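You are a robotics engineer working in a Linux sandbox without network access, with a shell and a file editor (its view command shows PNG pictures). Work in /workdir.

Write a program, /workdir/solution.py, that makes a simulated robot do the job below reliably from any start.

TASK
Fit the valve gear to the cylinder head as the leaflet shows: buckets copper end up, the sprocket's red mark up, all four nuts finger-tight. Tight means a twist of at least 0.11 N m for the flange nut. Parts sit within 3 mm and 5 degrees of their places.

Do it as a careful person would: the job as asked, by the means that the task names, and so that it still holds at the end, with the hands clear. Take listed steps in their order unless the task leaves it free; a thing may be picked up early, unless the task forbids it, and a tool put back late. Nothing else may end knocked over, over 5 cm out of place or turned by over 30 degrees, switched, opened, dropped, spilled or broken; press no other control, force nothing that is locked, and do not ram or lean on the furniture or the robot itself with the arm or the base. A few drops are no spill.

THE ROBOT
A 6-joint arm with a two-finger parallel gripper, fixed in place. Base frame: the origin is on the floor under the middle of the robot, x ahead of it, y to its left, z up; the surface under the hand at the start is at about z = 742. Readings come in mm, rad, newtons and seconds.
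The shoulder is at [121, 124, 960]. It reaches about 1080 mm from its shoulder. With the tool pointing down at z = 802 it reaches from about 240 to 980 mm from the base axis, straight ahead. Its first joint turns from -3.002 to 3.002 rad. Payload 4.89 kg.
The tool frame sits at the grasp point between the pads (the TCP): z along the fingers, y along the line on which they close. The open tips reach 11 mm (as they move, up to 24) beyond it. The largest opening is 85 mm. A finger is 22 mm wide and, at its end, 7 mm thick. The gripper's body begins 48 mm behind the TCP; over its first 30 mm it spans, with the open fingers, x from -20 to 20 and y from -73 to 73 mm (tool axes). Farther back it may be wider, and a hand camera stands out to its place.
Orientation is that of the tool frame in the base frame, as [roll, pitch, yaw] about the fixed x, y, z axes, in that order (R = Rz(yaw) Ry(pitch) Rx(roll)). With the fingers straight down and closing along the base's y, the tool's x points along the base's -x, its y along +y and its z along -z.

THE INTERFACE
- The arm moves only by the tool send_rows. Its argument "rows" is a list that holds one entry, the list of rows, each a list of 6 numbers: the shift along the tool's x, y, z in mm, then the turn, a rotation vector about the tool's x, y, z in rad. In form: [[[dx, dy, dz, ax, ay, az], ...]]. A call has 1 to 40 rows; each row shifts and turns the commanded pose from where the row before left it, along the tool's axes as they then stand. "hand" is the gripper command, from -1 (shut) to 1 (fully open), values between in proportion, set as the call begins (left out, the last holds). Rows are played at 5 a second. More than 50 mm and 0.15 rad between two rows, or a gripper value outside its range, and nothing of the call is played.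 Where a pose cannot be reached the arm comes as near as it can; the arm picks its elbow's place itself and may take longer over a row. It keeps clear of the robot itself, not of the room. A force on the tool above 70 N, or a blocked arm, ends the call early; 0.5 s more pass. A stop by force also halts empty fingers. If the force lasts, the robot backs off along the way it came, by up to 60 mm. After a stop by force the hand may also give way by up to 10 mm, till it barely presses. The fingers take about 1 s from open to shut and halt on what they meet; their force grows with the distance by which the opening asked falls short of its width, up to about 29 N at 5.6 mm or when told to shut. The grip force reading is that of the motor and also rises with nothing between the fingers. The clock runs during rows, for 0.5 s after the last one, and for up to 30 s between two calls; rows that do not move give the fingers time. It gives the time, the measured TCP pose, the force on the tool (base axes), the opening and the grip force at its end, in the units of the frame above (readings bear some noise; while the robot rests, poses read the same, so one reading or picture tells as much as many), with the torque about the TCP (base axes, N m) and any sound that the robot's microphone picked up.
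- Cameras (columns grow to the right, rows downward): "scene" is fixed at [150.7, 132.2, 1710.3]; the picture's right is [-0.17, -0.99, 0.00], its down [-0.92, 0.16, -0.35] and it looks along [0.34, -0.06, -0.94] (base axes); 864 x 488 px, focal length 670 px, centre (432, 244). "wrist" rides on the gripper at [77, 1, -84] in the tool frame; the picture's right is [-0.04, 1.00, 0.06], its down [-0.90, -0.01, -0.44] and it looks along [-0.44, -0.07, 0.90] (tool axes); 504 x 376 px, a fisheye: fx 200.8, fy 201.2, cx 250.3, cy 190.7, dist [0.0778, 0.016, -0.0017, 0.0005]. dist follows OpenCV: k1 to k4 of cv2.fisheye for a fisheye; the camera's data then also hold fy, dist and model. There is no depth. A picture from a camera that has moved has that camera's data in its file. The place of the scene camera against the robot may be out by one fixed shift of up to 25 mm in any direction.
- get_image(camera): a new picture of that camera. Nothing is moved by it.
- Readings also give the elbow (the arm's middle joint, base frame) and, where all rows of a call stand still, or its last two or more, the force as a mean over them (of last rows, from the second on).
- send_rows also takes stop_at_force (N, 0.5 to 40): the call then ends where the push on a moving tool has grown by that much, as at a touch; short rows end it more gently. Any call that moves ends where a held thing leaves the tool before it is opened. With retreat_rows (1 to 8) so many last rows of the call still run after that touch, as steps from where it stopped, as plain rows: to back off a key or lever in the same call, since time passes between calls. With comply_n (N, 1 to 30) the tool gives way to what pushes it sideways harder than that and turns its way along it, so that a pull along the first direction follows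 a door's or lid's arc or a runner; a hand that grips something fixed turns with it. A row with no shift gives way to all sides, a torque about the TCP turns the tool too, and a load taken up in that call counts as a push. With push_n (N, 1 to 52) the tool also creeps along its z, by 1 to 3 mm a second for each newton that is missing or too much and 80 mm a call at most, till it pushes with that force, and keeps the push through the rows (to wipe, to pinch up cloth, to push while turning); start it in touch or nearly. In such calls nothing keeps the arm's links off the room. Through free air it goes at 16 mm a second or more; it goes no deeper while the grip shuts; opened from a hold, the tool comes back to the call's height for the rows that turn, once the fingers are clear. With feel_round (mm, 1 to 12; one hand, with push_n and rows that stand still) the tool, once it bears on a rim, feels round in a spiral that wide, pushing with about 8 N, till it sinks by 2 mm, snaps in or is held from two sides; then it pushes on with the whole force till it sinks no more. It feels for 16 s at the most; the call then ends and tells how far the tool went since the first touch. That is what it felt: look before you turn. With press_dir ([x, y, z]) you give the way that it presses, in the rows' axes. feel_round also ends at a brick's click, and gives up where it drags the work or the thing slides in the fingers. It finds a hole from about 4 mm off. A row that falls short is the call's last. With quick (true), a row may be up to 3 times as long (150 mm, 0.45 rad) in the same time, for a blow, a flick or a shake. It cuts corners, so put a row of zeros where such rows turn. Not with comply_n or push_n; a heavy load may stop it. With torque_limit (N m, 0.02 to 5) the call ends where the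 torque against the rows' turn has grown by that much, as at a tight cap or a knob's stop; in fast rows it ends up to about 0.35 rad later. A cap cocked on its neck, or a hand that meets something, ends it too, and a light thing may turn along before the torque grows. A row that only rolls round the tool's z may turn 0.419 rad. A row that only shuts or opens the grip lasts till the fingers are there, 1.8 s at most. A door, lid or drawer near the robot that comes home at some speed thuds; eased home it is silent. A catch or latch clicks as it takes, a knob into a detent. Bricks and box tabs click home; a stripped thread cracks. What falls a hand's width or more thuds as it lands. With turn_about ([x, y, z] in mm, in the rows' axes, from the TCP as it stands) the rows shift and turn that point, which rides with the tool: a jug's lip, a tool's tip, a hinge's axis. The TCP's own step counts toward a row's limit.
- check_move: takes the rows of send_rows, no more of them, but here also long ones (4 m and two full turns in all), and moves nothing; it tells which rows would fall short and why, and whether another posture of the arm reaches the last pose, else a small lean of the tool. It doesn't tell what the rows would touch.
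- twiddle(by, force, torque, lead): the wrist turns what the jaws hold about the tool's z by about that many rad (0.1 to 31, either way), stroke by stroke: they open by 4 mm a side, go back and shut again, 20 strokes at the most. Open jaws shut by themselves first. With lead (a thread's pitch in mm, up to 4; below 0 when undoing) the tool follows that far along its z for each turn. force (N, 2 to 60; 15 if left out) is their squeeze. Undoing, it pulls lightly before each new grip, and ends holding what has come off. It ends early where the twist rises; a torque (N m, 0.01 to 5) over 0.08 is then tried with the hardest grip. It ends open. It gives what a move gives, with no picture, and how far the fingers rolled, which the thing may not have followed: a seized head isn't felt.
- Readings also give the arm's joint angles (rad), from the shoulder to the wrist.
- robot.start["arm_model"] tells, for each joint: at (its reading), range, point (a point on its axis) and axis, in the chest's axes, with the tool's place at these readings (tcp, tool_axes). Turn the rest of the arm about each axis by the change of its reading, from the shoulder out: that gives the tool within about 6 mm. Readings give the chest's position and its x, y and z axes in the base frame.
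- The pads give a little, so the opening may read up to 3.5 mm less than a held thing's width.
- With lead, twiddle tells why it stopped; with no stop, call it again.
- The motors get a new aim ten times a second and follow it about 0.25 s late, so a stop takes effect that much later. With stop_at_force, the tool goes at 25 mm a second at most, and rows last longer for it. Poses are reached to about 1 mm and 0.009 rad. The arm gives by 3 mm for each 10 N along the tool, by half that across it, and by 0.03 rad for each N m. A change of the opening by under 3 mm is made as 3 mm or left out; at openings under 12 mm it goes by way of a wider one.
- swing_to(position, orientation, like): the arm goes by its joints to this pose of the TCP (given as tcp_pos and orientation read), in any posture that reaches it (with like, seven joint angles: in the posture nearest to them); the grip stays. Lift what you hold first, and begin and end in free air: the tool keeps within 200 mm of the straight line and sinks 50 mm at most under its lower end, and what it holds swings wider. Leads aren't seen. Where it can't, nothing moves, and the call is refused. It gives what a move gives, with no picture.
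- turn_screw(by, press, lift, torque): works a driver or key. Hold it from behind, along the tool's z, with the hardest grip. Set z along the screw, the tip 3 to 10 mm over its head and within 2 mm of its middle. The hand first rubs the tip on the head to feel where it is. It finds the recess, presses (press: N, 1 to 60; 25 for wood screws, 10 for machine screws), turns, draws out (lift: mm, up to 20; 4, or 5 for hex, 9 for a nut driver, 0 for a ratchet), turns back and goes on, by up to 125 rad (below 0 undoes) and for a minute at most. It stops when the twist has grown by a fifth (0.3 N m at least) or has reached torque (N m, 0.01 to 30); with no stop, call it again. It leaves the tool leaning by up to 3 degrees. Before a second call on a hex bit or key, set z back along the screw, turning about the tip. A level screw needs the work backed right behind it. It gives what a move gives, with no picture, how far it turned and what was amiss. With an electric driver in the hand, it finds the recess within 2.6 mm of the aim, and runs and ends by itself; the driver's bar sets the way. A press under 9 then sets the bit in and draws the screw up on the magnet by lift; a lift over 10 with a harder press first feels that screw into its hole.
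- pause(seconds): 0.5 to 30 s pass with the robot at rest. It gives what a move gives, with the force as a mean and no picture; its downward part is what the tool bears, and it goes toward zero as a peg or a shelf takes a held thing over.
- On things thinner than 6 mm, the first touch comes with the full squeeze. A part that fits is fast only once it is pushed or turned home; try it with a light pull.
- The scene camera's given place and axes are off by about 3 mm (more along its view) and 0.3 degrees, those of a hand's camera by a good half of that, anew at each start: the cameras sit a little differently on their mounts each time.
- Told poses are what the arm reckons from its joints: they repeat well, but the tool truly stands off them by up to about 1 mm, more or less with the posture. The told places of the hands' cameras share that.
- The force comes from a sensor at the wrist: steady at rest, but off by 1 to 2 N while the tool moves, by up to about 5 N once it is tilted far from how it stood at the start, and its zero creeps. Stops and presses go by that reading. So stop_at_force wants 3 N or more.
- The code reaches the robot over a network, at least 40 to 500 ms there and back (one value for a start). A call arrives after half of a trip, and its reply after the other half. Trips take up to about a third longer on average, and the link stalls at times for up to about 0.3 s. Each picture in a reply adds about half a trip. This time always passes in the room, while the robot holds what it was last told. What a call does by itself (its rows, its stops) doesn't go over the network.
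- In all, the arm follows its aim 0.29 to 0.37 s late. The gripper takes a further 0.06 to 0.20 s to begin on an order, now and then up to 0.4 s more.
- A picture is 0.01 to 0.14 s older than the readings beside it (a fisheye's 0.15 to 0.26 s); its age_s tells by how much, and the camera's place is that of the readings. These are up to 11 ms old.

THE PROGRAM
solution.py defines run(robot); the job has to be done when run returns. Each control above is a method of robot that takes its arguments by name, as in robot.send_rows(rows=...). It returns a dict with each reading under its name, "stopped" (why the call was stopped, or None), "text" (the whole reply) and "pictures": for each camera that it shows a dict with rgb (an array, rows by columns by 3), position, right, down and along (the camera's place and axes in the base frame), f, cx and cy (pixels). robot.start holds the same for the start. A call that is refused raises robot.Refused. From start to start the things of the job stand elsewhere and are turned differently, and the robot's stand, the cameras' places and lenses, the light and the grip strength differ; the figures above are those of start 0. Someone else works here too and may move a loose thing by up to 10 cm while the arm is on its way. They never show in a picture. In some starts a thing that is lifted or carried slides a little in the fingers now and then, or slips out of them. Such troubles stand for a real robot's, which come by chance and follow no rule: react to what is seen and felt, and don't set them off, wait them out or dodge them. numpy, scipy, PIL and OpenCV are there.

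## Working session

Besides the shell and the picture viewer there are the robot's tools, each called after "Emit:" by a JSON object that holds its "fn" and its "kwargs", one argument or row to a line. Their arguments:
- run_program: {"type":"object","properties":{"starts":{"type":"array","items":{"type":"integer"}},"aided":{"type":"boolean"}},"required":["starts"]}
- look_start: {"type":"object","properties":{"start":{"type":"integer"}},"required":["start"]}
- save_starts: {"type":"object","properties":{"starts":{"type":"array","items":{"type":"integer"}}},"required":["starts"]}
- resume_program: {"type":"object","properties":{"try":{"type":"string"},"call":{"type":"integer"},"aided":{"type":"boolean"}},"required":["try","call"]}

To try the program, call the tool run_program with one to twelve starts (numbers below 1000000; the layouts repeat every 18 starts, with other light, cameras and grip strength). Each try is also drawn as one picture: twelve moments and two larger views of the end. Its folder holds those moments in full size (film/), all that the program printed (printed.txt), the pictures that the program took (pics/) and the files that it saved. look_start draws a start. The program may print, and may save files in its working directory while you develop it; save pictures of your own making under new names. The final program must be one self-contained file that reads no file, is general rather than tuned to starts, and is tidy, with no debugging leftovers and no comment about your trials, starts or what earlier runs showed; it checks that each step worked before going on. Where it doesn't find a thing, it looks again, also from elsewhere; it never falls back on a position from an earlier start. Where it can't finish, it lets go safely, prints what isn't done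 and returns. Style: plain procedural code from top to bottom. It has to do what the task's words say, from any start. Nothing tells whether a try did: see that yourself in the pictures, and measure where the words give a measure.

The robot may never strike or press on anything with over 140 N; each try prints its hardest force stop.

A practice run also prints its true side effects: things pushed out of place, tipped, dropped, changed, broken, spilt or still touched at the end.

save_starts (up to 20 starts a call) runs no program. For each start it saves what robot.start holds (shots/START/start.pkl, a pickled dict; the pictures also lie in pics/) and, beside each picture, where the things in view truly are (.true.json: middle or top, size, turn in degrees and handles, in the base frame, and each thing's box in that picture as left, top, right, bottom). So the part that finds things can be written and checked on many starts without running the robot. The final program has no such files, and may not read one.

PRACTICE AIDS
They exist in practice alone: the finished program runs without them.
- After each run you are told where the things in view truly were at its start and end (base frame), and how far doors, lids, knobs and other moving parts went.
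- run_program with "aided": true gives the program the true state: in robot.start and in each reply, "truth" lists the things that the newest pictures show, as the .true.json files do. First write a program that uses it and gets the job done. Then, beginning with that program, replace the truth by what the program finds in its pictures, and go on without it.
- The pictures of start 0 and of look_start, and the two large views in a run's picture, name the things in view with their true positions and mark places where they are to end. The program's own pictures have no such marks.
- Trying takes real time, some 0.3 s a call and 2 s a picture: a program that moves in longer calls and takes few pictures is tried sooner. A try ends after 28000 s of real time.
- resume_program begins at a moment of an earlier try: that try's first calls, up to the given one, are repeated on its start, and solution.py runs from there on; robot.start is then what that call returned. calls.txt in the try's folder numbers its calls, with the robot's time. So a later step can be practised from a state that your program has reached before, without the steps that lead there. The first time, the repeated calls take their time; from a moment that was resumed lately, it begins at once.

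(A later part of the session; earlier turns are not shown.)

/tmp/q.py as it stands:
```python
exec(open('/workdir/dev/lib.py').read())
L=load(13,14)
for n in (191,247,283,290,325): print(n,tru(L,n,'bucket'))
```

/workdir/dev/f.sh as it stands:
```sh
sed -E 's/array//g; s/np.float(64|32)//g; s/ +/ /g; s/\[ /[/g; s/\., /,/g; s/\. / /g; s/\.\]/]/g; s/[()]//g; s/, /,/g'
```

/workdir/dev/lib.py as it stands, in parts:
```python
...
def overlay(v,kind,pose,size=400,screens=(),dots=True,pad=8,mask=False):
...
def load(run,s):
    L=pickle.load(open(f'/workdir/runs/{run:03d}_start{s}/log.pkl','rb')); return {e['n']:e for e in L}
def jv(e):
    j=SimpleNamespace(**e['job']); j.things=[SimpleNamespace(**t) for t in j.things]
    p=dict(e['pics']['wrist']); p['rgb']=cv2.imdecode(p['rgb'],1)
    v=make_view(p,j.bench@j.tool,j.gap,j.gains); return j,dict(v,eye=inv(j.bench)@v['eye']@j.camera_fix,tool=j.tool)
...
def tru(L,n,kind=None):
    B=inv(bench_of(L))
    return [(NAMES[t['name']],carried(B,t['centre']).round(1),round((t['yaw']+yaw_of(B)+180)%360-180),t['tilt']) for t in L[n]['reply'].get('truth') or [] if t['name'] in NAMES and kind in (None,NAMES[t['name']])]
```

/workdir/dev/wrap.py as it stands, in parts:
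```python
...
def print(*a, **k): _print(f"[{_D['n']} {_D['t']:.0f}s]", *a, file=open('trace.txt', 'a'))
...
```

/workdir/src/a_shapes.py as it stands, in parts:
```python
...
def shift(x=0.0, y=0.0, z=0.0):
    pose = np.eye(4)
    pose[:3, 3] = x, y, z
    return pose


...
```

```bash
cd /workdir && ls dev runs | head -150 && cat dev/lib.py dev/ed.py dev/build.sh dev/x6.py dev/wrap.py
```

```text
dev:
build.sh
cal.pkl
cal0.npy
cal9.pkl
cal9b.pkl
cal9c.pkl
cases
cases.py
ed.py
ev.py
f.sh
g.py
lib.py
pics.py
q.py
q2.py
seq.py
sum.sh
t1.py
t10.py
t11.py
t12.py
t13.py
t14.py
t15.py
t16.py
t17.py
t2.py
t3.py
t4.py
t5.py
t5b.py
t6.py
t7.py
t8.py
t9.py
tr.sh
wrap.py
x1.py
x2.py
x3.py
x4.py
x4b.py
x4c.py
x5.py
x6.py
x_base.py
x_go.py

runs:
002_start8
003_start0
004_start0
005_start0
006_start0
007_start0
008_start0
009_start10
009_start11
009_start12
009_start13
009_start14
009_start16
009_start2
009_start3
009_start5
009_start6
009_start8
009_start9
010_start1
010_start13
010_start16
010_start3
011_start18
011_start20
011_start22
011_start23
011_start24
011_start25
011_start26
011_start27
011_start29
011_start32
011_start33
011_start35
012_start26
012_start29
012_start33
012_start35
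013_start12
013_start14
013_start16
013_start2
013_start26
013_start3
014_start10
014_start12
014_start14
014_start16
014_start2
014_start26
015_start40
015_start41
015_start43
015_start45
015_start47
015_start48
015_start51
015_start52
016_start36
016_start37
016_start42
016_start44
016_start49
016_start53
017_start100
017_start101
017_start102
017_start103
017_start104
017_start105
017_start106
017_start107
017_start108
017_start109
018_start100
018_start101
018_start107
018_start48
019_start100
019_start36
019_start37
019_start42
019_start44
import glob, pickle, json, time, os, sys
os.environ['OMP_NUM_THREADS']='1';os.environ['OPENBLAS_NUM_THREADS']='1'
for _f in sorted(glob.glob('/workdir/src/*.py')): exec(compile(open(_f).read(), _f, 'exec'))
from g import sheet
np.set_printoptions(precision=2, suppress=True, linewidth=170)
def tool_of(r):
    T=shift(*r['tcp_pos']);T[:3,:3]=Rotation.from_euler('xyz',r['orientation']).as_matrix();return T
def vw(r,B=SAME,fix=SAME):
    p=r.get('pose',r); v=make_view(r['pictures']['wrist'],tool_of(p),p['finger_gap'])
    v['eye']=inv(B)@v['eye']@fix; v['tool']=inv(B)@v['tool']; return v
def yaw_of(T): return np.degrees(np.arctan2(T[1,0],T[0,0]))
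def true_head(tr):
    pipe=[t for t in tr if t['name']=='oil pipe'][0]
    return shift(*pipe['centre'])@turn(z=np.radians(pipe['yaw']))@shift(205.4,146,19)
def overlay(v,kind,pose,size=400,screens=(),dots=True,pad=8,mask=False):
    px=project(v,carried(pose,SHAPES[kind]['edges'][:,0])); c=(px.min(0)+px.max(0))/2; h=(px.max(0)-px.min(0)).max()/2+pad
    s=size/2/h; M=np.array([[s,0,size/2-s*c[0]],[0,s,size/2-s*c[1]]])
    rgb=v['rgb'].copy()
    if mask: rgb[v['clear']==0]+=[0,0,70]
    im=cv2.warpAffine(np.clip(rgb[:,:,::-1]*1.1,0,255).astype(np.uint8),M,(size,size),flags=cv2.INTER_CUBIC)
    if dots:
        for q in project(v,carried(pose,edges_seen(v,kind,pose,screens)[:,0])): cv2.circle(im,tuple(np.round(M@[*q,1]).astype(int)),1,(0,255,0),-1)
    return im
from scipy.spatial import cKDTree
def dimfit(kind,fn,G,inst,reaches=(3,2,2,1.5,1.5,1.5),prior=1.):
    """inst: list of dict(arr=f(v)->pairs, spread, screens); returns dims, values"""
    keys=list(G); g=np.array([G[k] for k in keys],float)+np.random.default_rng(1).uniform(.002,.02,len(keys))
    vals=[np.zeros(len(i['spread'])) for i in inst]
    for reach in reaches:
        SHAPES[kind]=fn(**dict(zip(keys,g))); P0=SHAPES[kind]['edges'][:,0]; tree=cKDTree(P0)
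        D=[(fn(**dict(zip(keys,g+1e-5*e)))['edges'][:,0]-P0)/1e-5 for e in np.eye(len(g))]
        A=np.eye(len(g))*prior;b=np.zeros(len(g));back=[];allr=[]
        for i,v in zip(inst,vals):
            pairs=i['arr'](v); tr=[trace(w,p,edges_seen(w,kind,p,i.get('screens',())),reach) for w,p in pairs]
            f=lambda pairs,tr:np.concatenate([misfit(*p,t) for p,t in zip(pairs,tr)])
            r=f(pairs,tr); sp=np.array(i['spread'],float)+1e-9
            J=np.array([(f(i['arr'](v+1e-3*e),tr)-r)/1e-3 for e in np.diag(sp)])
            ix=[tree.query(t[0])[1] if len(t[0]) else np.zeros(0,int) for t in tr]
            K=np.array([(f(pairs,[(t[0]+1e-2*d[j],t[1],t[2]) for t,j in zip(tr,ix)])-r)/1e-2 for d in D])
            w=1/(1+(r/(reach/2.5))**2); allr.append(r)
            Hi=inv((J*w)@J.T+np.eye(len(sp))); C=(K*w)@J.T; bj=(J*w)@r+v/sp
            A+=(K*w)@K.T-C@Hi@C.T; b+=(K*w)@r-C@Hi@bj; back.append((Hi,C,bj))
        dg=-np.linalg.solve(A,b); g+=dg
        for v,i,(Hi,C,bj) in zip(vals,inst,back): v-=(Hi@(bj+C.T@dg))*i['spread']
        print(reach,np.median(abs(np.concatenate(allr))).round(3),end=' | ')
    G=dict(zip(keys,g.round(2).tolist())); print(G); SHAPES[kind]=fn(**G)
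    return G,vals
def screen(shape): return dict(shape,edges=shape['edges'][:0])
def above(shape,z): return dict(shape,edges=shape['edges'][shape['edges'][:,0,2]>z])
def balance(V,v0):
    g=sample(v0['rgb'],project(v0,np.array([[0,0,0],[0,30,0],[0,-30,0],[80,35,0],[-80,35,0.]]))).mean(0)
    for v in V: v['rgb']=v['rgb']*(g.mean()/g)
def load(run,s):
    L=pickle.load(open(f'/workdir/runs/{run:03d}_start{s}/log.pkl','rb')); return {e['n']:e for e in L}
def jv(e):
    j=SimpleNamespace(**e['job']); j.things=[SimpleNamespace(**t) for t in j.things]
    p=dict(e['pics']['wrist']); p['rgb']=cv2.imdecode(p['rgb'],1)
    v=make_view(p,j.bench@j.tool,j.gap,j.gains); return j,dict(v,eye=inv(j.bench)@v['eye']@j.camera_fix,tool=j.tool)
def crop(v,point,half=60,size=400):
    c=project(v,np.array([point],float))[0]; s=size/2/half; M=np.array([[s,0,size/2-s*c[0]],[0,s,size/2-s*c[1]]])
    return cv2.warpAffine(np.clip(v['rgb'][:,:,::-1]*1.1,0,255).astype(np.uint8),M,(size,size),flags=cv2.INTER_CUBIC)
NAMES={'tappet bucket':'bucket','oil pipe':'pipe','camshaft':'camshaft','bearing cap':'cap','flange nut':'nut'}
def bench_of(L): return [e['job']['bench'] for e in L.values() if 'job' in e][-1]
def tru(L,n,kind=None):
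    B=inv(bench_of(L))
    return [(NAMES[t['name']],carried(B,t['centre']).round(1),round((t['yaw']+yaw_of(B)+180)%360-180),t['tilt']) for t in L[n]['reply'].get('truth') or [] if t['name'] in NAMES and kind in (None,NAMES[t['name']])]
def sub(f,a,b):
    p='/workdir/src/'+f+'.py'; s=open(p).read(); assert s.count(a)==1,(s.count(a),a); open(p,'w').write(s.replace(a,b))
def func(f,name,new):
    import re
    p='/workdir/src/'+f+'.py'; s=open(p).read(); m=re.search(r'^def '+name+r'\(.*?(?=^\S)|^def '+name+r'\(.*\Z',s[:],re.S|re.M)
    i=s.index('\ndef '+name+'(')+1; m=re.search(r'^\S',s[i+1:][s[i+1:].index('\n'):],re.M); j=i+1+s[i+1:].index('\n')+m.start() if m else len(s)
    open(p,'w').write(s[:i]+(new.strip('\n')+'\n\n\n' if new else '')+s[j:])
cd /workdir; cat src/*.py > solution.py; [ "$1" = final ] || cat dev/wrap.py $1 >> solution.py; python3 -m py_compile solution.py; rm -rf __pycache__; wc -l solution.py

# practice only: lets parts fall on purpose
_rng = np.random.default_rng(); _insert = insert; _left = {'bucket': 1, 'pipe': 1, 'cap': int(_rng.random() < .6), 'nut': 2, 'camshaft': int(_rng.random() < .5)}
def insert(job, kind, way, held):
    if _left[kind] and apart(way.goal, SAME) < 110:
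        _left[kind] -= 1
        over = shift(z=ENTRY[kind][0] - ENTRY[kind][1] + 18) @ way.goal @ inv(held)
        rows = rows_through(job, low_route(job, kind, held, over) + [over], 25)
        play(job, rows[:_rng.integers(max(3, len(rows) // 2 * (kind == 'nut')), len(rows) + 1)] + [STILL])
        if kind != 'camshaft' and job.tool[1, 3] < 60: move(job, [stirred(job.tool, [0, 0, 0, *_rng.uniform(-.2, .2, 2), 0])], 20)
        job.robot.send_rows(rows=[[STILL]], hand=hand_for(job.gap + 25)); set_gap(job, 0)
        raise Trouble(f'TEST DROP {kind} {job.tool[:3, 3].round()}')
    return _insert(job, kind, way, held)


# ======== development wrapper
import pickle as _pk, time as _time, traceback as _tb
np.set_printoptions(precision=2, suppress=True, linewidth=200)
_L = []; _D = {'t': 0, 'n': 0}; _print = print
def print(*a, **k): _print(f"[{_D['n']} {_D['t']:.0f}s]", *a, file=open('trace.txt', 'a'))
class _Proxy:
    def __init__(s, r): s._r = r; s.start = r.start; s.Refused = r.Refused
    def __getattr__(s, n):
        def f(**kw):
            r = getattr(s._r, n)(**kw); _D['n'] += 1; _D['t'] = r.get('t', _D['t']); j = _D.get('job')
            e = dict(call=n, n=_D['n'], kw=kw, reply={k: v for k, v in r.items() if k != 'pictures'})
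            if r.get('pictures') and j:
                e['pics'] = {c: dict(p, rgb=cv2.imencode('.png', p['rgb'])[1]) for c, p in r['pictures'].items()}
                e['job'] = dict({k: v for k, v in vars(j).items() if k not in ('robot', 'things', 'first_views')}, things=[dict(vars(t)) for t in j.things])
            if r.get('stopped') and 'as was asked' not in r['stopped']: print('   stop:', n, r['stopped'][:70], 'F', r.get('ft_force'), 'gap', r.get('finger_gap'))
            _L.append(e); return r
        return f
def _spy(name, show):
    g = globals().get(name)
    if g is None: return
    def f(*a, **k):
        if a and isinstance(a[0], SimpleNamespace) and hasattr(a[0], 'robot'): _D['job'] = a[0]
        r = g(*a, **k); m = show(r, *a)
        if m: print('  ', name, m)
        return r
    globals()[name] = f
def _ps(p): return f"{p[:3, 3].round(1)} {Rotation.from_matrix(p[:3, :3]).as_euler('xyz', degrees=True).round(1)}"
_spy('note', lambda *a: None)
_spy('calibrate', lambda r, j: f"{_ps(j.bench)} fix {_ps(j.camera_fix)} gains {j.gains}")
_spy('survey', lambda r, j, *a: ' | '.join(f"{t.kind} {t.pose[:3, 3].round()} {t.pose[2, 2]:.1f} {t.score:.2f}" for t in j.things if t.loose or t.kind in ('holder', 'cradle')))
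_spy('examine', lambda r, j, k, p: f"{k} {p[:3, 3].round()} -> " + (f"{_ps(r[0].pose)} {r[0].score:.2f}" if r else 'nothing'))
_spy('plan', lambda r, j, t, *a: f"{t.kind} direct {r[1]} cost {r[0].cost:.0f} w {r[0].width} take {posture(j, r[0].pose @ r[0].grip).round(1)} give {posture(j, r[0].goal @ r[0].grip).round(1)} room {room(obstacles(j, t), r[0].pose @ r[0].grip, r[0].width + SPARE):.1f}")
_spy('pick', lambda r, j, t, w: f"{t.kind} at {w.pose[:3, 3].round(1)} held {r[:3, 3]} gap {j.gap}")
_spy('held_now', lambda r, j, k, h: f"{k} d {(r - h)[:3, 3]} turn {np.degrees(turn_of(r @ inv(h))).round(1)}")
_run = run
def run(robot):
    import warnings; warnings.simplefilter('ignore')
    try: _run(_Proxy(robot))
    except Exception: print('CRASH', _tb.format_exc())
    print('END cpu', round(_time.process_time()))
    _pk.dump(_L, open('log.pkl', 'wb'))
def _truth(j, kind, p):
    names = {'tappet bucket': 'bucket', 'oil pipe': 'pipe', 'camshaft': 'camshaft', 'bearing cap': 'cap', 'flange nut': 'nut'}
    tr = [(carried(inv(j.bench), t['centre']).round(1), t['tilt']) for t in _L[-1]['reply'].get('truth') or [] if names.get(t['name']) == kind]
    return ' TRUE %s %s' % min(tr, key=lambda t: norm(t[0] - p[:3, 3])) if tr else ''
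_spy('examine', lambda r, j, k, p: r and _truth(j, k, r[0].pose))
_spy('time_camshaft', lambda r, j, t: _truth(j, 'camshaft', t.pose))
```

```bash
cd /workdir && cat dev/cases.py dev/t16.py dev/sum.sh dev/tr.sh dev/seq.py dev/pics.py; ls dev/cases | head -100; cat dev/q.py | head -80
```

```text
# collects fallen-part cases -> dev/cases/*.pkl
exec(open('/workdir/dev/lib.py').read())
import re
os.makedirs('dev/cases',exist_ok=True)
for run in map(int,sys.argv[1:]):
  for d in sorted(glob.glob(f'runs/{run:03d}_start*')):
    s=int(d.split('start')[1]); lines=[(int(l[1:].split()[0]),l) for l in open(d+'/trace.txt') if re.match(r'\[\d',l)]
    if not any('Trying again' in l and ('DROP' in l or 'left the tool' in l) for n,l in lines): continue
    L=load(run,s); E=[e for e in L.values() if 'pics' in e]
    i0=next(i for i,e in enumerate(E) if e['job']['things']); kind=None
    for n,l in lines:
        if ' plan ' in l: kind=l.split(' plan ')[1].split()[0]
        if 'Trying again' in l and ('DROP' in l or 'left the tool' in l) and kind!='camshaft':
            F=[e for e in E if e['n']>n]
            if len(F)<9: continue
            nxt=min([m for m,ll in lines if m>n and (' plan ' in ll or 'Trying' in ll)]+[99999])
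            jb=F[0]['job']; others=[t['pose'][:3,3] for t in jb['things'] if t['kind']==kind and norm(t['pose']-jb['part'].pose)>1e-6]
            T=[t for e in F if e['n']<=nxt for t in tru(L,e['n'],kind) if all(norm(t[1]-o)>7 for o in others)]
            ex=[(m,ll) for m,ll in lines if n<m<=nxt and ' examine '+kind in ll]
            if T: true=(T[-1][1],T[-1][3])
            else:
                g=[ll for m,ll in ex if 'nothing' not in ll]
                true=(np.array(g[-1].split('-> [')[1].split(']')[0].split(),float),-1) if g and run==17 else ((np.array([-174,-145,-40.]),-1) if (run,s)==(17,100) else None)
            groups=[([e for e in F if e['n']<=m][-4:],np.array(ll.split('examine '+kind+' [')[1].split(']')[0].split(),float),ll.split('->')[1].strip()) for m,ll in ex]
            pickle.dump(dict(run=run,s=s,n=n,kind=kind,first=E[i0:i0+9],now=[e for e in F if e['n']<=nxt][:15],true=true,groups=groups),open(f'dev/cases/{run}_{s}_{n}.pkl','wb'))
            print(run,s,n,kind,true,[(g[1].round(),g[2][-4:]) for g in groups])
exec(open('/workdir/dev/lib.py').read())
import warnings; warnings.simplefilter('ignore')
for f in sorted(glob.glob('dev/cases/'+(sys.argv[2] if len(sys.argv)>2 else '*')+'.pkl'))[int(sys.argv[1])::2]:
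    c=pickle.load(open(f,'rb')); kind=c['kind']; G=c['groups'] or [(c['now'][:15],c['true'][0],'')]; t=c['true']
    job,_=jv(c['now'][0]); job.things=[x for x in job.things if norm(x.pose-job.part.pose)>1e-6]
    job.first_views=[jv(e)[1] for e in c['first']]; S=changed_spots(job,[jv(e)[1] for e in c['now'][:9]])
    rank=t and [(i,round(norm(p[:2]-t[0][:2]))) for i,p in enumerate(S) if norm(p[:2]-t[0][:2])<35][:1]
    for E,p,res in G:
        if p[2]<-100: continue
        job,_=jv(E[-1]); V=nearest_views([jv(e)[1] for e in E],shift(*p),4); close_views=lambda *a:V
        job.things=[t for t in job.things if norm(t.pose-job.part.pose)>1e-6]; ist=t and norm(t[0]-p)<30
        t0=time.time(); R=examine(job,kind,shift(*(S[rank[0][0]] if ist and rank else p)))
        if ist or R: print(c['run'],c['s'],c['n'],kind,'TRUE' if ist else 'false',(t[0].round(),t[1],rank) if ist else p.round(),'old',res[-4:],[(r.pose[:3,3].round(),round(np.degrees(np.arccos(r.pose[2,2]))),round(r.score,2)) for r in R[:2]],f'{time.time()-t0:.0f}s')
# sh dev/sum.sh RUN : one short block a start
for d in runs/$(printf %03d $1)_start*; do s=${d##*start}; printf "== $s: "; sh dev/tr.sh $1 $s | grep -E 'Trying|Stopped|CRASH|Error|fitted\.|direct False|timing|time_cam|could not' | sed -E 's/Trying again: //; s/stopped in row [0-9]+: the held thing left.*/DROP/; s/ take .* room/ room/; s/ direct False cost//; s/timing \[.*\]/roll/; s/time_camshaft TRUE \[.*\]/true/; s/The valve gear is //; s/ the / /g' | tr '\n' ' ' | cut -c1-${2:-900}; echo; done
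# sh dev/tr.sh RUN START FROM TO : trace without surveys
awk -v a=${3:-0} -v b=${4:-99999} '{n=substr($1,2)+0; if ($0 !~ /^\[[0-9]+ [0-9]+s\]/ || (n>=a && n<=b)) print}' runs/$(printf %03d $1)_start$2/trace.txt | grep -vE 'survey|calibrate|sank and' | sed -E 's/ +/ /g; s/\[ /[/g; s/ \]/]/g; s/ [0-9]+s\]/]/; s/-0\. /0 /g; s/\. / /g; s/\.\]/]/g' | cut -c1-170
# python3 dev/seq.py RUN START FROM TO
exec(open('/workdir/dev/lib.py').read())
run,s,a,b=map(int,sys.argv[1:5]); L=load(run,s); B=inv(bench_of(L))
tr={}
for l in open(f'runs/{run:03d}_start{s}/trace.txt'):
    if l.startswith('[') and l[1].isdigit(): tr.setdefault(int(l[1:].split()[0]),[]).append(l.split(']',1)[1].strip())
for n in range(a,min(b,max(L))+1):
    e=L[n]; r=e['reply']
    if 'tcp_pos' in r and e['call'] not in('get_image','check_move'):
        T=B@tool_of(r); near=sorted(tru(L,n),key=lambda t:norm(t[1]-carried(T,[0,0,22])))[:1]
        print(n,e['call'][:4],len(e['kw'].get('rows',[[]])[0]),T[:3,3].round(1),'lean',(T[:2,2]*1e3).round().astype(int),'F',(B[:3,:3]@r['ft_force']).round(1),'g',r['finger_gap'],*(near[0] if near else ()))
    for l in tr.get(n,[]): print('     ',l[:150])
# python3 dev/pics.py RUN START FROM TO x y z [half]  : crops round a bench point
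exec(open('/workdir/dev/lib.py').read())
run,s,a,b=map(int,sys.argv[1:5]); P=list(map(float,sys.argv[5:8])); half=float(sys.argv[8]) if len(sys.argv)>8 else 60
L=load(run,s); ims=[]
for n in range(a,b+1):
    if n in L and 'pics' in L[n]:
        j,v=jv(L[n]); im=crop(v,P,half,330); cv2.putText(im,str(n),(5,20),0,.6,(0,255,255),2); ims.append(im)
ims=ims[:12]; c=min(4,len(ims)); ims+=[ims[0]*0]*(-len(ims)%c)
cv2.imwrite('v/a.png',np.vstack([np.hstack(ims[i:i+c]) for i in range(0,len(ims),c)]))
15_43_50.pkl
15_48_158.pkl
15_48_274.pkl
15_48_400.pkl
15_48_680.pkl
15_48_83.pkl
16_36_262.pkl
16_36_470.pkl
16_36_51.pkl
16_36_587.pkl
16_36_657.pkl
16_37_308.pkl
16_37_48.pkl
16_37_716.pkl
16_37_787.pkl
16_42_51.pkl
16_44_48.pkl
16_49_245.pkl
16_49_48.pkl
16_53_186.pkl
16_53_367.pkl
16_53_52.pkl
16_53_522.pkl
17_100_168.pkl
17_100_227.pkl
17_101_98.pkl
17_104_207.pkl
17_104_390.pkl
17_105_83.pkl
17_107_123.pkl
17_107_292.pkl
17_107_427.pkl
from ed import *
sub('d_find','''               "pipe": 0.28, "cap": 0.4, "bucket": 0.34, "nut": 0.35}
''','''               "pipe": 0.28, "cap": 0.4, "bucket": 0.34, "nut": 0.33}
SURE = {"camshaft": 0.66, "pipe": 0.8, "cap": 0.85, "bucket": 0.69, "nut": 0.76}
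''')
sub('d_find','thing.score > LEAST_MATCH[kind] + 0.2]','thing.score > SURE[kind] - 0.13]')
sub('a_shapes','''    return posed(LEAFLET_LEAN, {"edges": edges[edges[:, 0, 1] < 150], "solids": []})''',
'''    return posed(LEAFLET_LEAN, dict(block(-210, 210, 0, 290, -150, 0), edges=edges[edges[:, 0, 1] < 150]))''')
sub('d_find','''                sheet = carried(''','''                job.things.append(SimpleNamespace(kind="leaflet", pose=pose, loose=False))
                sheet = carried(''')
func('d_find','admit','''
def admit(job, kind, leads):
    """Examines one lead after another for missing parts. A doubtful find counts only if no sure one follows."""
    doubtful = []
    for pose in leads:
        if missing(job, kind):
            for thing in examine(job, kind, pose):
                (job.things if thing.score > SURE[kind] else doubtful).append(thing)
    job.things += [thing for thing in surest(doubtful)[:1] if missing(job, kind) and not overlaps(job, kind, thing.pose)]
''')
func('d_find','hunt','''
def leads_on_head(job, kind):
    """Poses at which a part may lie in the head's corners, which the survey does not see into."""
    views = [look_from(job, viewpoint(x, y, 190, heading)) for x, y, heading in HEAD_SURVEY]
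    poses = [seat @ turn(y=over) for seat in SEATS[kind] for over in (0, PI)]
    poses += tumbled(job, views, kind, (-130, 130, -70, 70))
    return [thing.pose for thing in sightings(job, views, kind, poses, False)[:3]]
''')
func('d_find','survey','''
def survey(job, wanted):
    """Finds the parts that are not fitted yet, and searches on if one of the wanted kind has fallen."""
    before = [thing for thing in job.things if thing.loose]
    untouched = [thing for thing in before if thing is not job.part]
    places = SURVEY + SECOND_SURVEY * (job.mishaps > 1)
    views = [look_from(job, viewpoint(x, y, 230, heading)) for x, y, heading in places]
    job.things = [thing for thing in job.things if not thing.loose]
    first, leads = not job.first_views, {kind: [] for kind in SEATS}
    if first:
        job.first_views = views
        chart_surroundings(job, views)
    for kind in ("camshaft", "pipe", "cap", "bucket", "nut"):
        rests = RESTS[kind][:2 if kind == "camshaft" else 1] if missing(job, kind) else []
        poses = guesses(views, kind, AREA, rests, count=10 * len(SEATS[kind]))
        for thing in sightings(job, views, kind, poses + [old.pose for old in before if old.kind == kind]):
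            # The nuts beyond this job's end of the bench belong to the gearbox.
            foreign = kind == "nut" and thing.pose[0, 3] < -290
            if foreign or not missing(job, kind) or overlaps(job, kind, thing.pose):
                continue
            if (first and thing.score > SURE[kind] - 0.05) or any(is_unmoved(thing, old) for old in untouched):
                job.things.append(thing)
            elif len(leads[kind]) < missing(job, kind) + 1:
                leads[kind].append(thing.pose)
    for kind in sorted(SEATS, key=lambda kind: kind == wanted):
        leads[kind] += [old.pose for old in untouched if old.kind == kind and not overlaps(job, kind, old.pose)]
        if kind == wanted and missing(job, kind):
            leads[kind] += leads_on_head(job, kind) if job.mishaps > 1 else []
            leads[kind] += [shift(*spot) for spot in changed_spots(job, views)[:3 + 2 * job.mishaps]]
        admit(job, kind, leads[kind])
''')
sub('d_find','def tumbled(job, views, kind, area, count):','def tumbled(job, views, kind, area):')
sub('d_find','area, rests, levels, count)]\n    solids','area, rests, levels, 1)]\n    solids')
sub('d_find','tumbled(job, views, kind, area, 1)','tumbled(job, views, kind, area)')
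sub('e_work','(shift(z=-5) @ DOWN, 46, 0)','(shift(z=-5) @ DOWN, 46, 4)')
sub('e_work','''    return ways(job, thing, PINCHES[kind][kind in ROUND:], pitches * PI / 16, goals)
''','''    found = ways(job, thing, PINCHES[kind][kind in ROUND:], pitches * PI / 16, goals)
    for way in found:
        # To aim the pipe's legs at their holes, the camera has to see them from above.
        way.cost += 50 * (kind == "pipe" and is_upright(way.goal) and (way.goal @ way.grip)[2, 0] < 0)
    return found
''')
sub('e_work','''def insert(''','''def peck(job, tool):
    """Tries the places round the tool pose with light touches, for a hold that is too weak to push with."""
    for x, y in [(0, 0), *circle(1, corners=4), (0, 2), (0, -2)]:
        settle(job, shift(x, y) @ tool, (0, 0, 20))
        lower(job, tool, 1, 3.5)
        if job.tool[2, 3] - tool[2, 3] < 4.5:
            return
        creep(job, (0, 0, 4), 2, 8)
```

```bash
cd /workdir && sh dev/build.sh && python3 dev/cases.py 18 19 2>&1 | sh dev/f.sh | cut -c1-220; sh dev/tr.sh 19 37 | grep -n pipe | head -40
```

```text
1428 solution.py
18 100 237 cap [111.6,-85.7,-40.4],96 [[-46,137,-43],'0.69']
18 101 106 bucket [-168.5,120.1,-38.4],90 [[-170,121,-37],'0.93']
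18 101 201 pipe [-143.5,-86.8,-46.3],86 [[-128,-71,-37],'0.95']
18 101 378 pipe [-249.9,-50.6,-46.2],86 [[-242,-32,-37],'0.96']
18 48 257 cap [140.7,-108.3,-43.2],90 [[141,-108,-44],'0.90']
19 100 48 bucket [-204.9,-19.6,-38 ],90 [[-206,-17,-37],'0.90']
19 100 210 pipe [-187.4,-178.8,-27 ],119 [[-173,-173,-37],'hing',[-200,-146,-37],'hing',[22,-2,-37],'hing',[82,-2,-37],'hing',[-59,16,-37],'hing']
19 36 86 bucket [-243 ,186.1,-38.2],0 [[-244,186,-39],'1.06',[-237,165,-38],'0.93']
19 36 320 pipe [76.6,105.8,-45.9],86 [[73,85,-37],'1.03']
19 36 521 nut [66 ,-139.4,-44.5],0 [[66,-140,-45],'0.96']
19 36 566 nut [-24.6,-161.5,-37.6],99 [[-50,22,-37],'hing',[34,22,-37],'hing',[-26,-167,-37],'0.76',[-200,-143,-37],'hing',[100,37,-37],'hing',[97,-41,-37],'hing',[-14,64,-37],'0.69']
19 37 48 bucket [-193.6,-42.7,-38 ],90 [[-194,-44,-37],'0.96']
19 37 205 pipe [-15.2,3.1,15.6],93 [[-11,-20,-37],'0.97']
19 37 778 cap [39.3,43.5,8.5],180 [[34,22,-37],'0.92']
19 37 970 nut [-48.4,-99.9,-44.5],94 [[-49,-101,-45],'0.80']
19 37 1015 nut [-129.1,-140 ,-45.3],0 [[-130,-140,-45],'1.01',[-49,-101,-45],'0.80']
19 42 48 bucket [-217.7,-64.8,-37.7],90 [[-221,-83,-37],'0.84']
19 42 260 pipe [1 ,-13.1,32 ],167 [[22,-2,-37],'hing',[82,-2,-37],'hing',[-200,-146,-37],'hing',[-53,-26,-37],'hing',[-62,16,-37],'hing']
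19 42 683 cap [237.6,-103.1,-43 ],90 [[247,-118,-43],'0.93']
19 42 841 nut None [[52,298,-37],'hing',[94,211,-37],'hing',[-74,-152,-37],'hing',[-89,247,-37],'hing',[166,214,-37],'hing']
19 42 939 nut None [[1,45,8],'0.83',[17,58,-45],'hing',[-21,59,-46],'hing',[52,298,-37],'hing',[94,211,-37],'hing',[-74,-152,-37],'hing',[-23,-146,-37],'0.93']
19 44 52 bucket [-122.6,149.7,-38.3],90 [[-122,151,-37],'0.70']
19 44 159 bucket [-179.9,-1.4,-38.2],90 [[-182,1,-37],'0.87']
19 44 201 bucket [-253 ,-65.2,-38.2],90 [[25,-2,-37],'hing',[-257,-65,-37],'0.86']
19 44 349 pipe [-231 ,-57.2,-22.2],180 [[-230,-59,-37],'hing',[25,-2,-37],'hing',[82,-5,-37],'hing',[-20,-71,-37],'hing',[-203,-143,-37],'hing']
27:[193] plan pipe direct True cost 4 w 12 take [-205 -145.1 20.1 0 0 1.6] give [0 44.3 54 0 0 -1.6] room 20.0
28:[201] pick pipe at [-205.1 -144.9 -18.9] held [0.14 0.32 39.46] gap 12.2
29:[205] Trying again: TEST DROP pipe [-36 11 134]
30:[237] examine pipe [-11 -20 -37] -> [-15.4 3.9 16.9] [93.3 0.6 53.5] 0.97
32:[238] plan pipe direct False cost 158 w 14 take [0.9 -13 36.2 0.2 -0.1 -0.6] give [-252.2 22.1 -25.2 0.2 0.1 0.8] room 2.5
33:[246] pick pipe at [-15.8 3.8 17.1] held [0.31 22.06 20.75] gap 16.0
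34:[248] held_now pipe d [-0.35 0.07 -0.98] turn [0 -2.5 0]
35:[264] examine pipe [-270 10 -47] -> [-269.6 10.1 -43.8] [91.4 2.2 135.1] 1.02
37:[265] plan pipe direct False cost 43 w 46 take [-264.7 15.9 -25.8 -0.5 0.4 2.3] give [-205.5 -126.8 -11.5 -1 0 0] room 20.0
38:[274] pick pipe at [-269.1 9 -43.9] held [5.04 0.15 19.36] gap 45.4
39:[276] held_now pipe d [0.95 -0.23 -1.18] turn [0.6 0.9 -0.3]
40:[301] held_now pipe d [0.61 -0.21 -0.39] turn [-0.1 -0.1 -0.6]
41:[332] held_now pipe d [-0.3 -0.14 0.92] turn [0.7 0.6 -0.3]
42:[366] held_now pipe d [-0.18 -0.37 1.63] turn [1 -0.4 0.3]
43:[402] held_now pipe d [0.29 0.05 -0.01] turn [-0.1 -0.1 -0.1]
44:[433] held_now pipe d [0.67 -0.2 1.74] turn [2.4 -0.7 -1.9]
45:[437] Trying again: the pipe does not go in
46:[469] examine pipe [-270 10 -44] -> [-269.6 9.9 -44.2] [89.4 4.3 136.3] 1.02
48:[470] plan pipe direct False cost 49 w 46 take [-265.6 16 -25.7 -0.5 0.4 2.4] give [-205.5 -126.5 -11.3 -1 0 0] room 20.0
49:[481] pick pipe at [-268.7 8.9 -44.5] held [4.29 -0.09 20.56] gap 45.1
50:[483] held_now pipe d [1.07 -0.28 -1.41] turn [1.4 -0.1 -1.9]
51:[514] held_now pipe d [0.65 -0.14 0.39] turn [2.3 1.4 -0.5]
52:[548] held_now pipe d [0.02 0 1] turn [0.1 0 0.1]
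53:[584] held_now pipe d [0.09 -0.14 0.58] turn [-0.3 0.1 -0.5]
54:[616] held_now pipe d [-0.42 -0.06 -0.51] turn [0 -0.5 0.1]
55:[637] examine pipe [-205 -145 -19] -> [-204.8 -145.2 -19.2] [0.1 -0.3 -0] 0.96
57:[638] plan pipe direct True cost 4 w 12 take [-205 -145.2 19.8 0 0 1.6] give [0 44.3 54 0 0 -1.6] room 20.0
58:[647] pick pipe at [-205 -144.8 -19.2] held [-0.64 -0.06 39.13] gap 12.2
59:[649] held_now pipe d [-0.47 0.02 0.02] turn [-0.1 0.2 0]
60:[657] press pipe True 0.0
```

```bash
cd /workdir && cat > dev/t18.py <<'E'
exec(open('/workdir/dev/lib.py').read())
L=load(19,37)
E=[e for e in L.values() if 'pics' in e and 250<e['n']<=264]
V=[jv(e)[1] for e in E]
print([e['n'] for e in E], tru(L,E[-1]['n'],'pipe'))
P=shift(-269.6,10.1,-43.8); P[:3,:3]=Rotation.from_euler('xyz',[91.4,2.2,135.1],degrees=True).as_matrix()
ims=[overlay(v,'pipe',P,size=660,dots=d) for d in (0,1) for v in V[:2]]
cv2.imwrite('v/a.png',np.vstack([np.hstack(ims[:2]),np.hstack(ims[2:])]))
print([t for t in L[E[-1]['n']]['reply']['truth'] if 'pipe' in t['name']])
E
python3 dev/t18.py
```

```text
[255, 258, 261, 264] [('pipe', array([-268.7,   10.6,  -45.8]), -45, 86)]
[{'name': 'oil pipe', 'centre': [639.0, -232.0, 743.0], 'size': [47.0, 12.0, 58.0], 'yaw': 179.0, 'tilt': 86, 'foot_top_z': [734.0, 751.0]}]
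```

View /workdir/v/a.png

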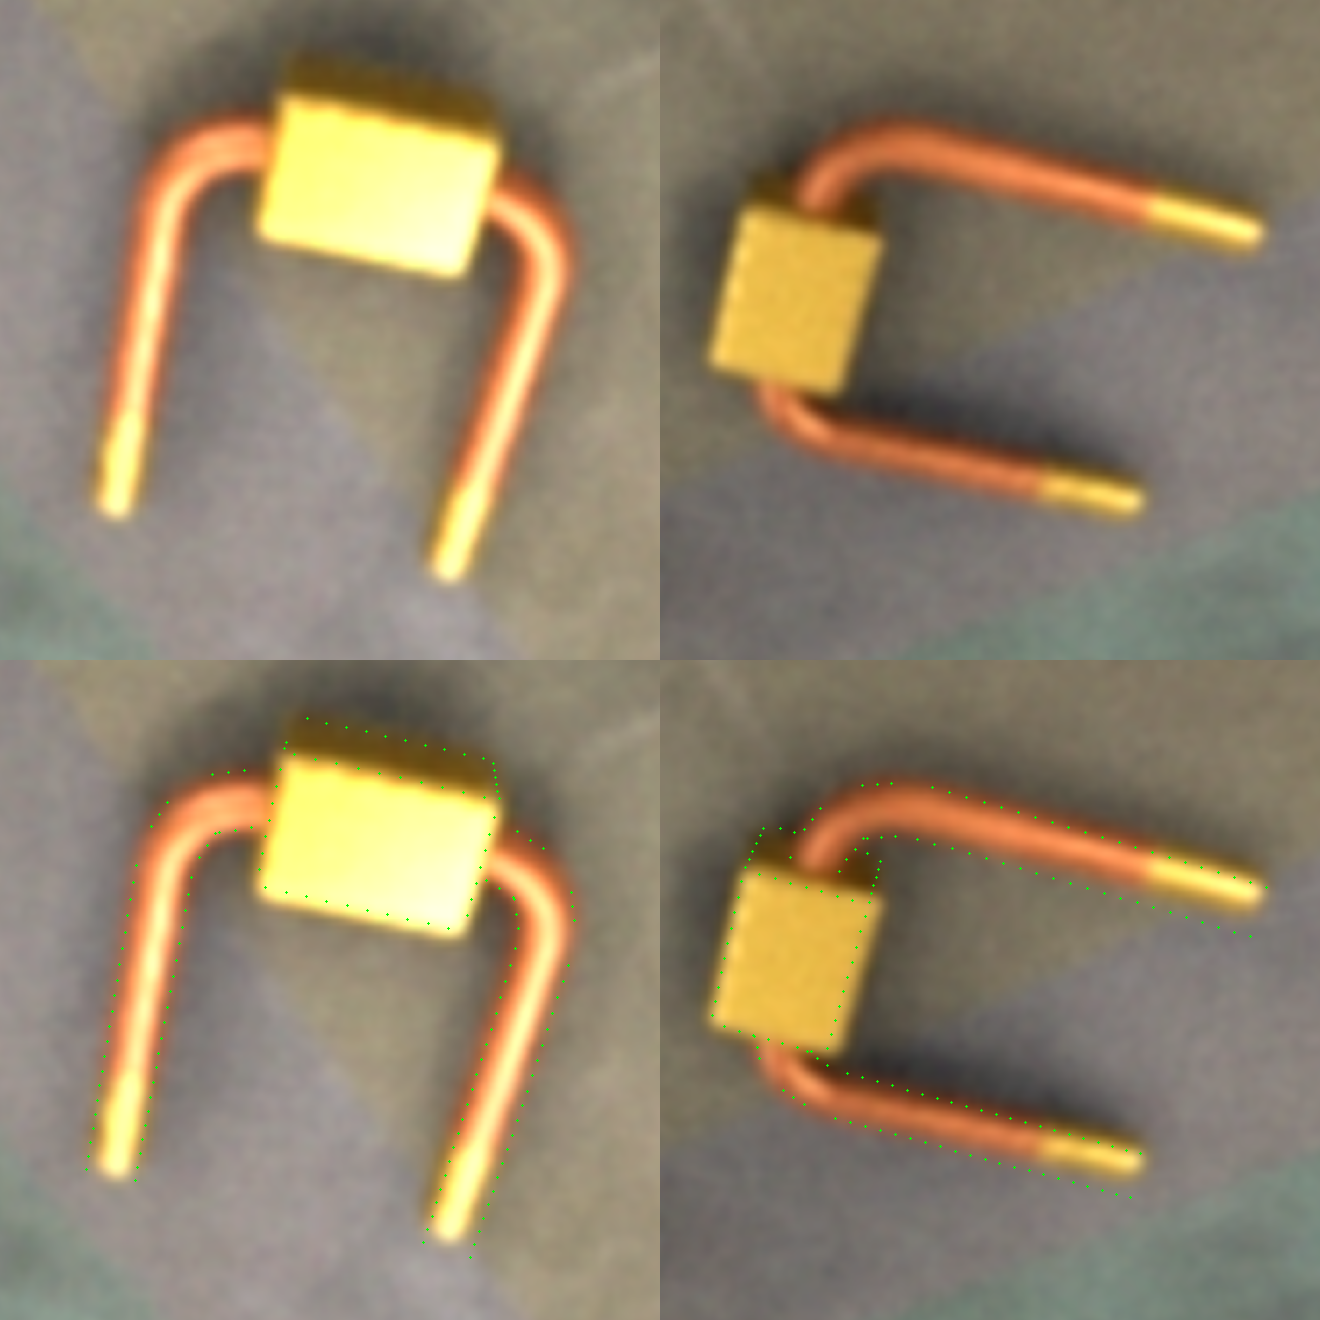

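```bash
cd /workdir && grep -H 'examine pipe' runs/01[3-9]*/trace.txt | grep -v nothing | sed -E 's/runs\///; s/\/trace.txt:/ /; s/ +/ /g' | cut -c1-150
```

```text
014_start10 [279 505s] examine pipe [-107.1 -122.2 -46.1] [86.1 -7. -4.1] -> [-107.1 -122.5 -45.5] [88. -5.4 -5.7] 0.99
014_start10 [308 566s] examine pipe [ 260. -100. -46.7] [ 87.7 0. 180. ] -> [261.8 -99.7 -45.8] [ 87.8 0.5 -178.4] 1.03
014_start10 [369 685s] examine pipe [-200.4 -164.7 -34.4] [109.3 -11.7 32.4] -> [-200.8 -164.7 -35. ] [107.2 -12. 33.8] 0.97
014_start14 [271 602s] examine pipe [-190.2 -111.7 -38.6] [ 66.2 -10.9 -34.5] -> [-189.3 -110.7 -37.3] [ 72.1 -11.8 -36.4] 0.94
014_start14 [304 676s] examine pipe [-205. -144.7 -18.7] [-0. 0.1 -1. ] -> [-206. -144.6 -19. ] [0. 0.2 0.2] 0.90
014_start2 [336 722s] examine pipe [-205.1 -144.9 -18.9] [ 0. 0.1 -1.3] -> [-205. -145.2 -19.4] [-0.7 -0.2 0.4] 0.95
014_start26 [213 398s] examine pipe [-272.7 7.9 -46.5] [87.9 5.1 -6.5] -> [-271.3 7.6 -46.3] [86. -0.3 -7.3] 0.96
014_start26 [335 615s] examine pipe [-214.9 67. -47. ] [86.3 5.6 -0.2] -> [-213.5 67.7 -46.9] [85.4 0.6 -1.5] 0.96
014_start26 [370 682s] examine pipe [-205.3 -144.8 -18.5] [-0.1 -0.1 -0.2] -> [-205.1 -144.7 -19.3] [ 0.5 0. 180. ] 0.91
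016_start36 [306 706s] examine pipe [-339.3 33.8 -45.4] [88.5 0.1 82.2] -> [-339.5 34.6 -46.8] [86. 0.5 81.2] 1.06
016_start36 [348 805s] examine pipe [-205.9 -144.8 -18.5] [-0.1 0.2 -0.1] -> [-205. -144.8 -19.3] [-0.2 -0.3 0.4] 0.92
016_start37 [364 806s] examine pipe [-136.6 -104.6 -47. ] [86.1 0.2 80.9] -> [-136.9 -104.9 -47.1] [86.1 -0.1 80.8] 1.03
016_start37 [393 870s] examine pipe [-270. 10. -46.7] [ 87.7 0. 135. ] -> [-269.2 9.8 -47. ] [ 83.4 -2. 136.8] 1.02
016_start37 [470 1047s] examine pipe [-269.8 9.4 -46.6] [ 83.4 -2. 136.2] -> [-269.3 8.8 -47.1] [ 84. -1.7 138.3] 1.02
016_start37 [580 1275s] examine pipe [-269.9 8.8 -47.2] [ 84. -1.8 137.4] -> [-269.8 8.9 -47.5] [ 82.8 -1.7 137.1] 1.01
016_start37 [618 1368s] examine pipe [-205.6 -144.8 -18.8] [ 0. 0.3 -0.1] -> [-205. -145.1 -19.1] [-0.3 0. 0.1] 0.96
016_start53 [242 475s] examine pipe [ 61.1 106.7 -46.4] [ 83. -0. -143.9] -> [ 61.4 107. -46. ] [ 86. 0.1 -144.8] 1.00
016_start53 [275 536s] examine pipe [-190. -40. -46.7] [ 87.7 0. -135. ] -> [-188.8 -39.5 -47.2] [ 84.5 -0.8 -135. ] 0.99
016_start53 [310 599s] examine pipe [-205.5 -144.8 -19.1] [-0.2 -0.1 -0.3] -> [-204.6 -145.2 -19.5] [-0.6 -0.4 0.2] 0.89
017_start100 [212 484s] examine pipe [-196. -98.2 -44.1] [ 89.8 1.4 177.3] -> [-197.2 -98.8 -46.2] [ 87.5 -0.4 177. ] 1.00
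018_start101 [233 468s] examine pipe [-128. -71. -37.] -> [-144.6 -86.7 -47.6] [ 82.5 1.2 135.6] 0.95
018_start101 [306 624s] examine pipe [-116. -83. -37.] -> [-129.7 -101.2 -47.1] [ 83.1 0.1 138.1] 0.94
018_start101 [333 688s] examine pipe [-270. 20. -47.] -> [-269.7 19.3 -44.5] [ 90.2 -1.9 -178.4] 0.97
018_start101 [410 830s] examine pipe [-242. -32. -37.] -> [-251.4 -51.3 -47. ] [ 83.6 0.3 151.7] 0.96
018_start101 [438 904s] examine pipe [-205. -145. -19.] -> [-204.8 -145.6 -18.7] [-0.2 0.6 0.1] 0.92
019_start36 [352 863s] examine pipe [ 73. 85. -37.] -> [ 76.4 106.8 -46.7] [85.4 -0.4 -8.5] 1.03
019_start36 [380 940s] examine pipe [-270. 20. -47.] -> [-269.8 20.9 -46.4] [86.4 0.3 44.9] 1.06
019_start36 [415 1029s] examine pipe [-206. -145. -18.] -> [-205.3 -144.6 -19.2] [-0.3 -0.1 0.2] 0.93
019_start37 [237 539s] examine pipe [-11. -20. -37.] -> [-15.4 3.9 16.9] [93.3 0.6 53.5] 0.97
019_start37 [264 618s] examine pipe [-270. 10. -47.] -> [-269.6 10.1 -43.8] [ 91.4 2.2 135.1] 1.02
019_start37 [469 992s] examine pipe [-270. 10. -44.] -> [-269.6 9.9 -44.2] [ 89.4 4.3 136.3] 1.02
019_start37 [637 1286s] examine pipe [-205. -145. -19.] -> [-204.8 -145.2 -19.2] [ 0.1 -0.3 -0. ] 0.96
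019_start42 [550 1296s] examine pipe [ -11. -113. -37.] -> [-10.8 -84.7 -42.7] [ 85.8 8.5 -16.7] 0.99
019_start42 [623 1418s] examine pipe [-206. -145. -18.] -> [-205.3 -143.6 -18.7] [-4.4 -0.4 0.2] 0.95
```

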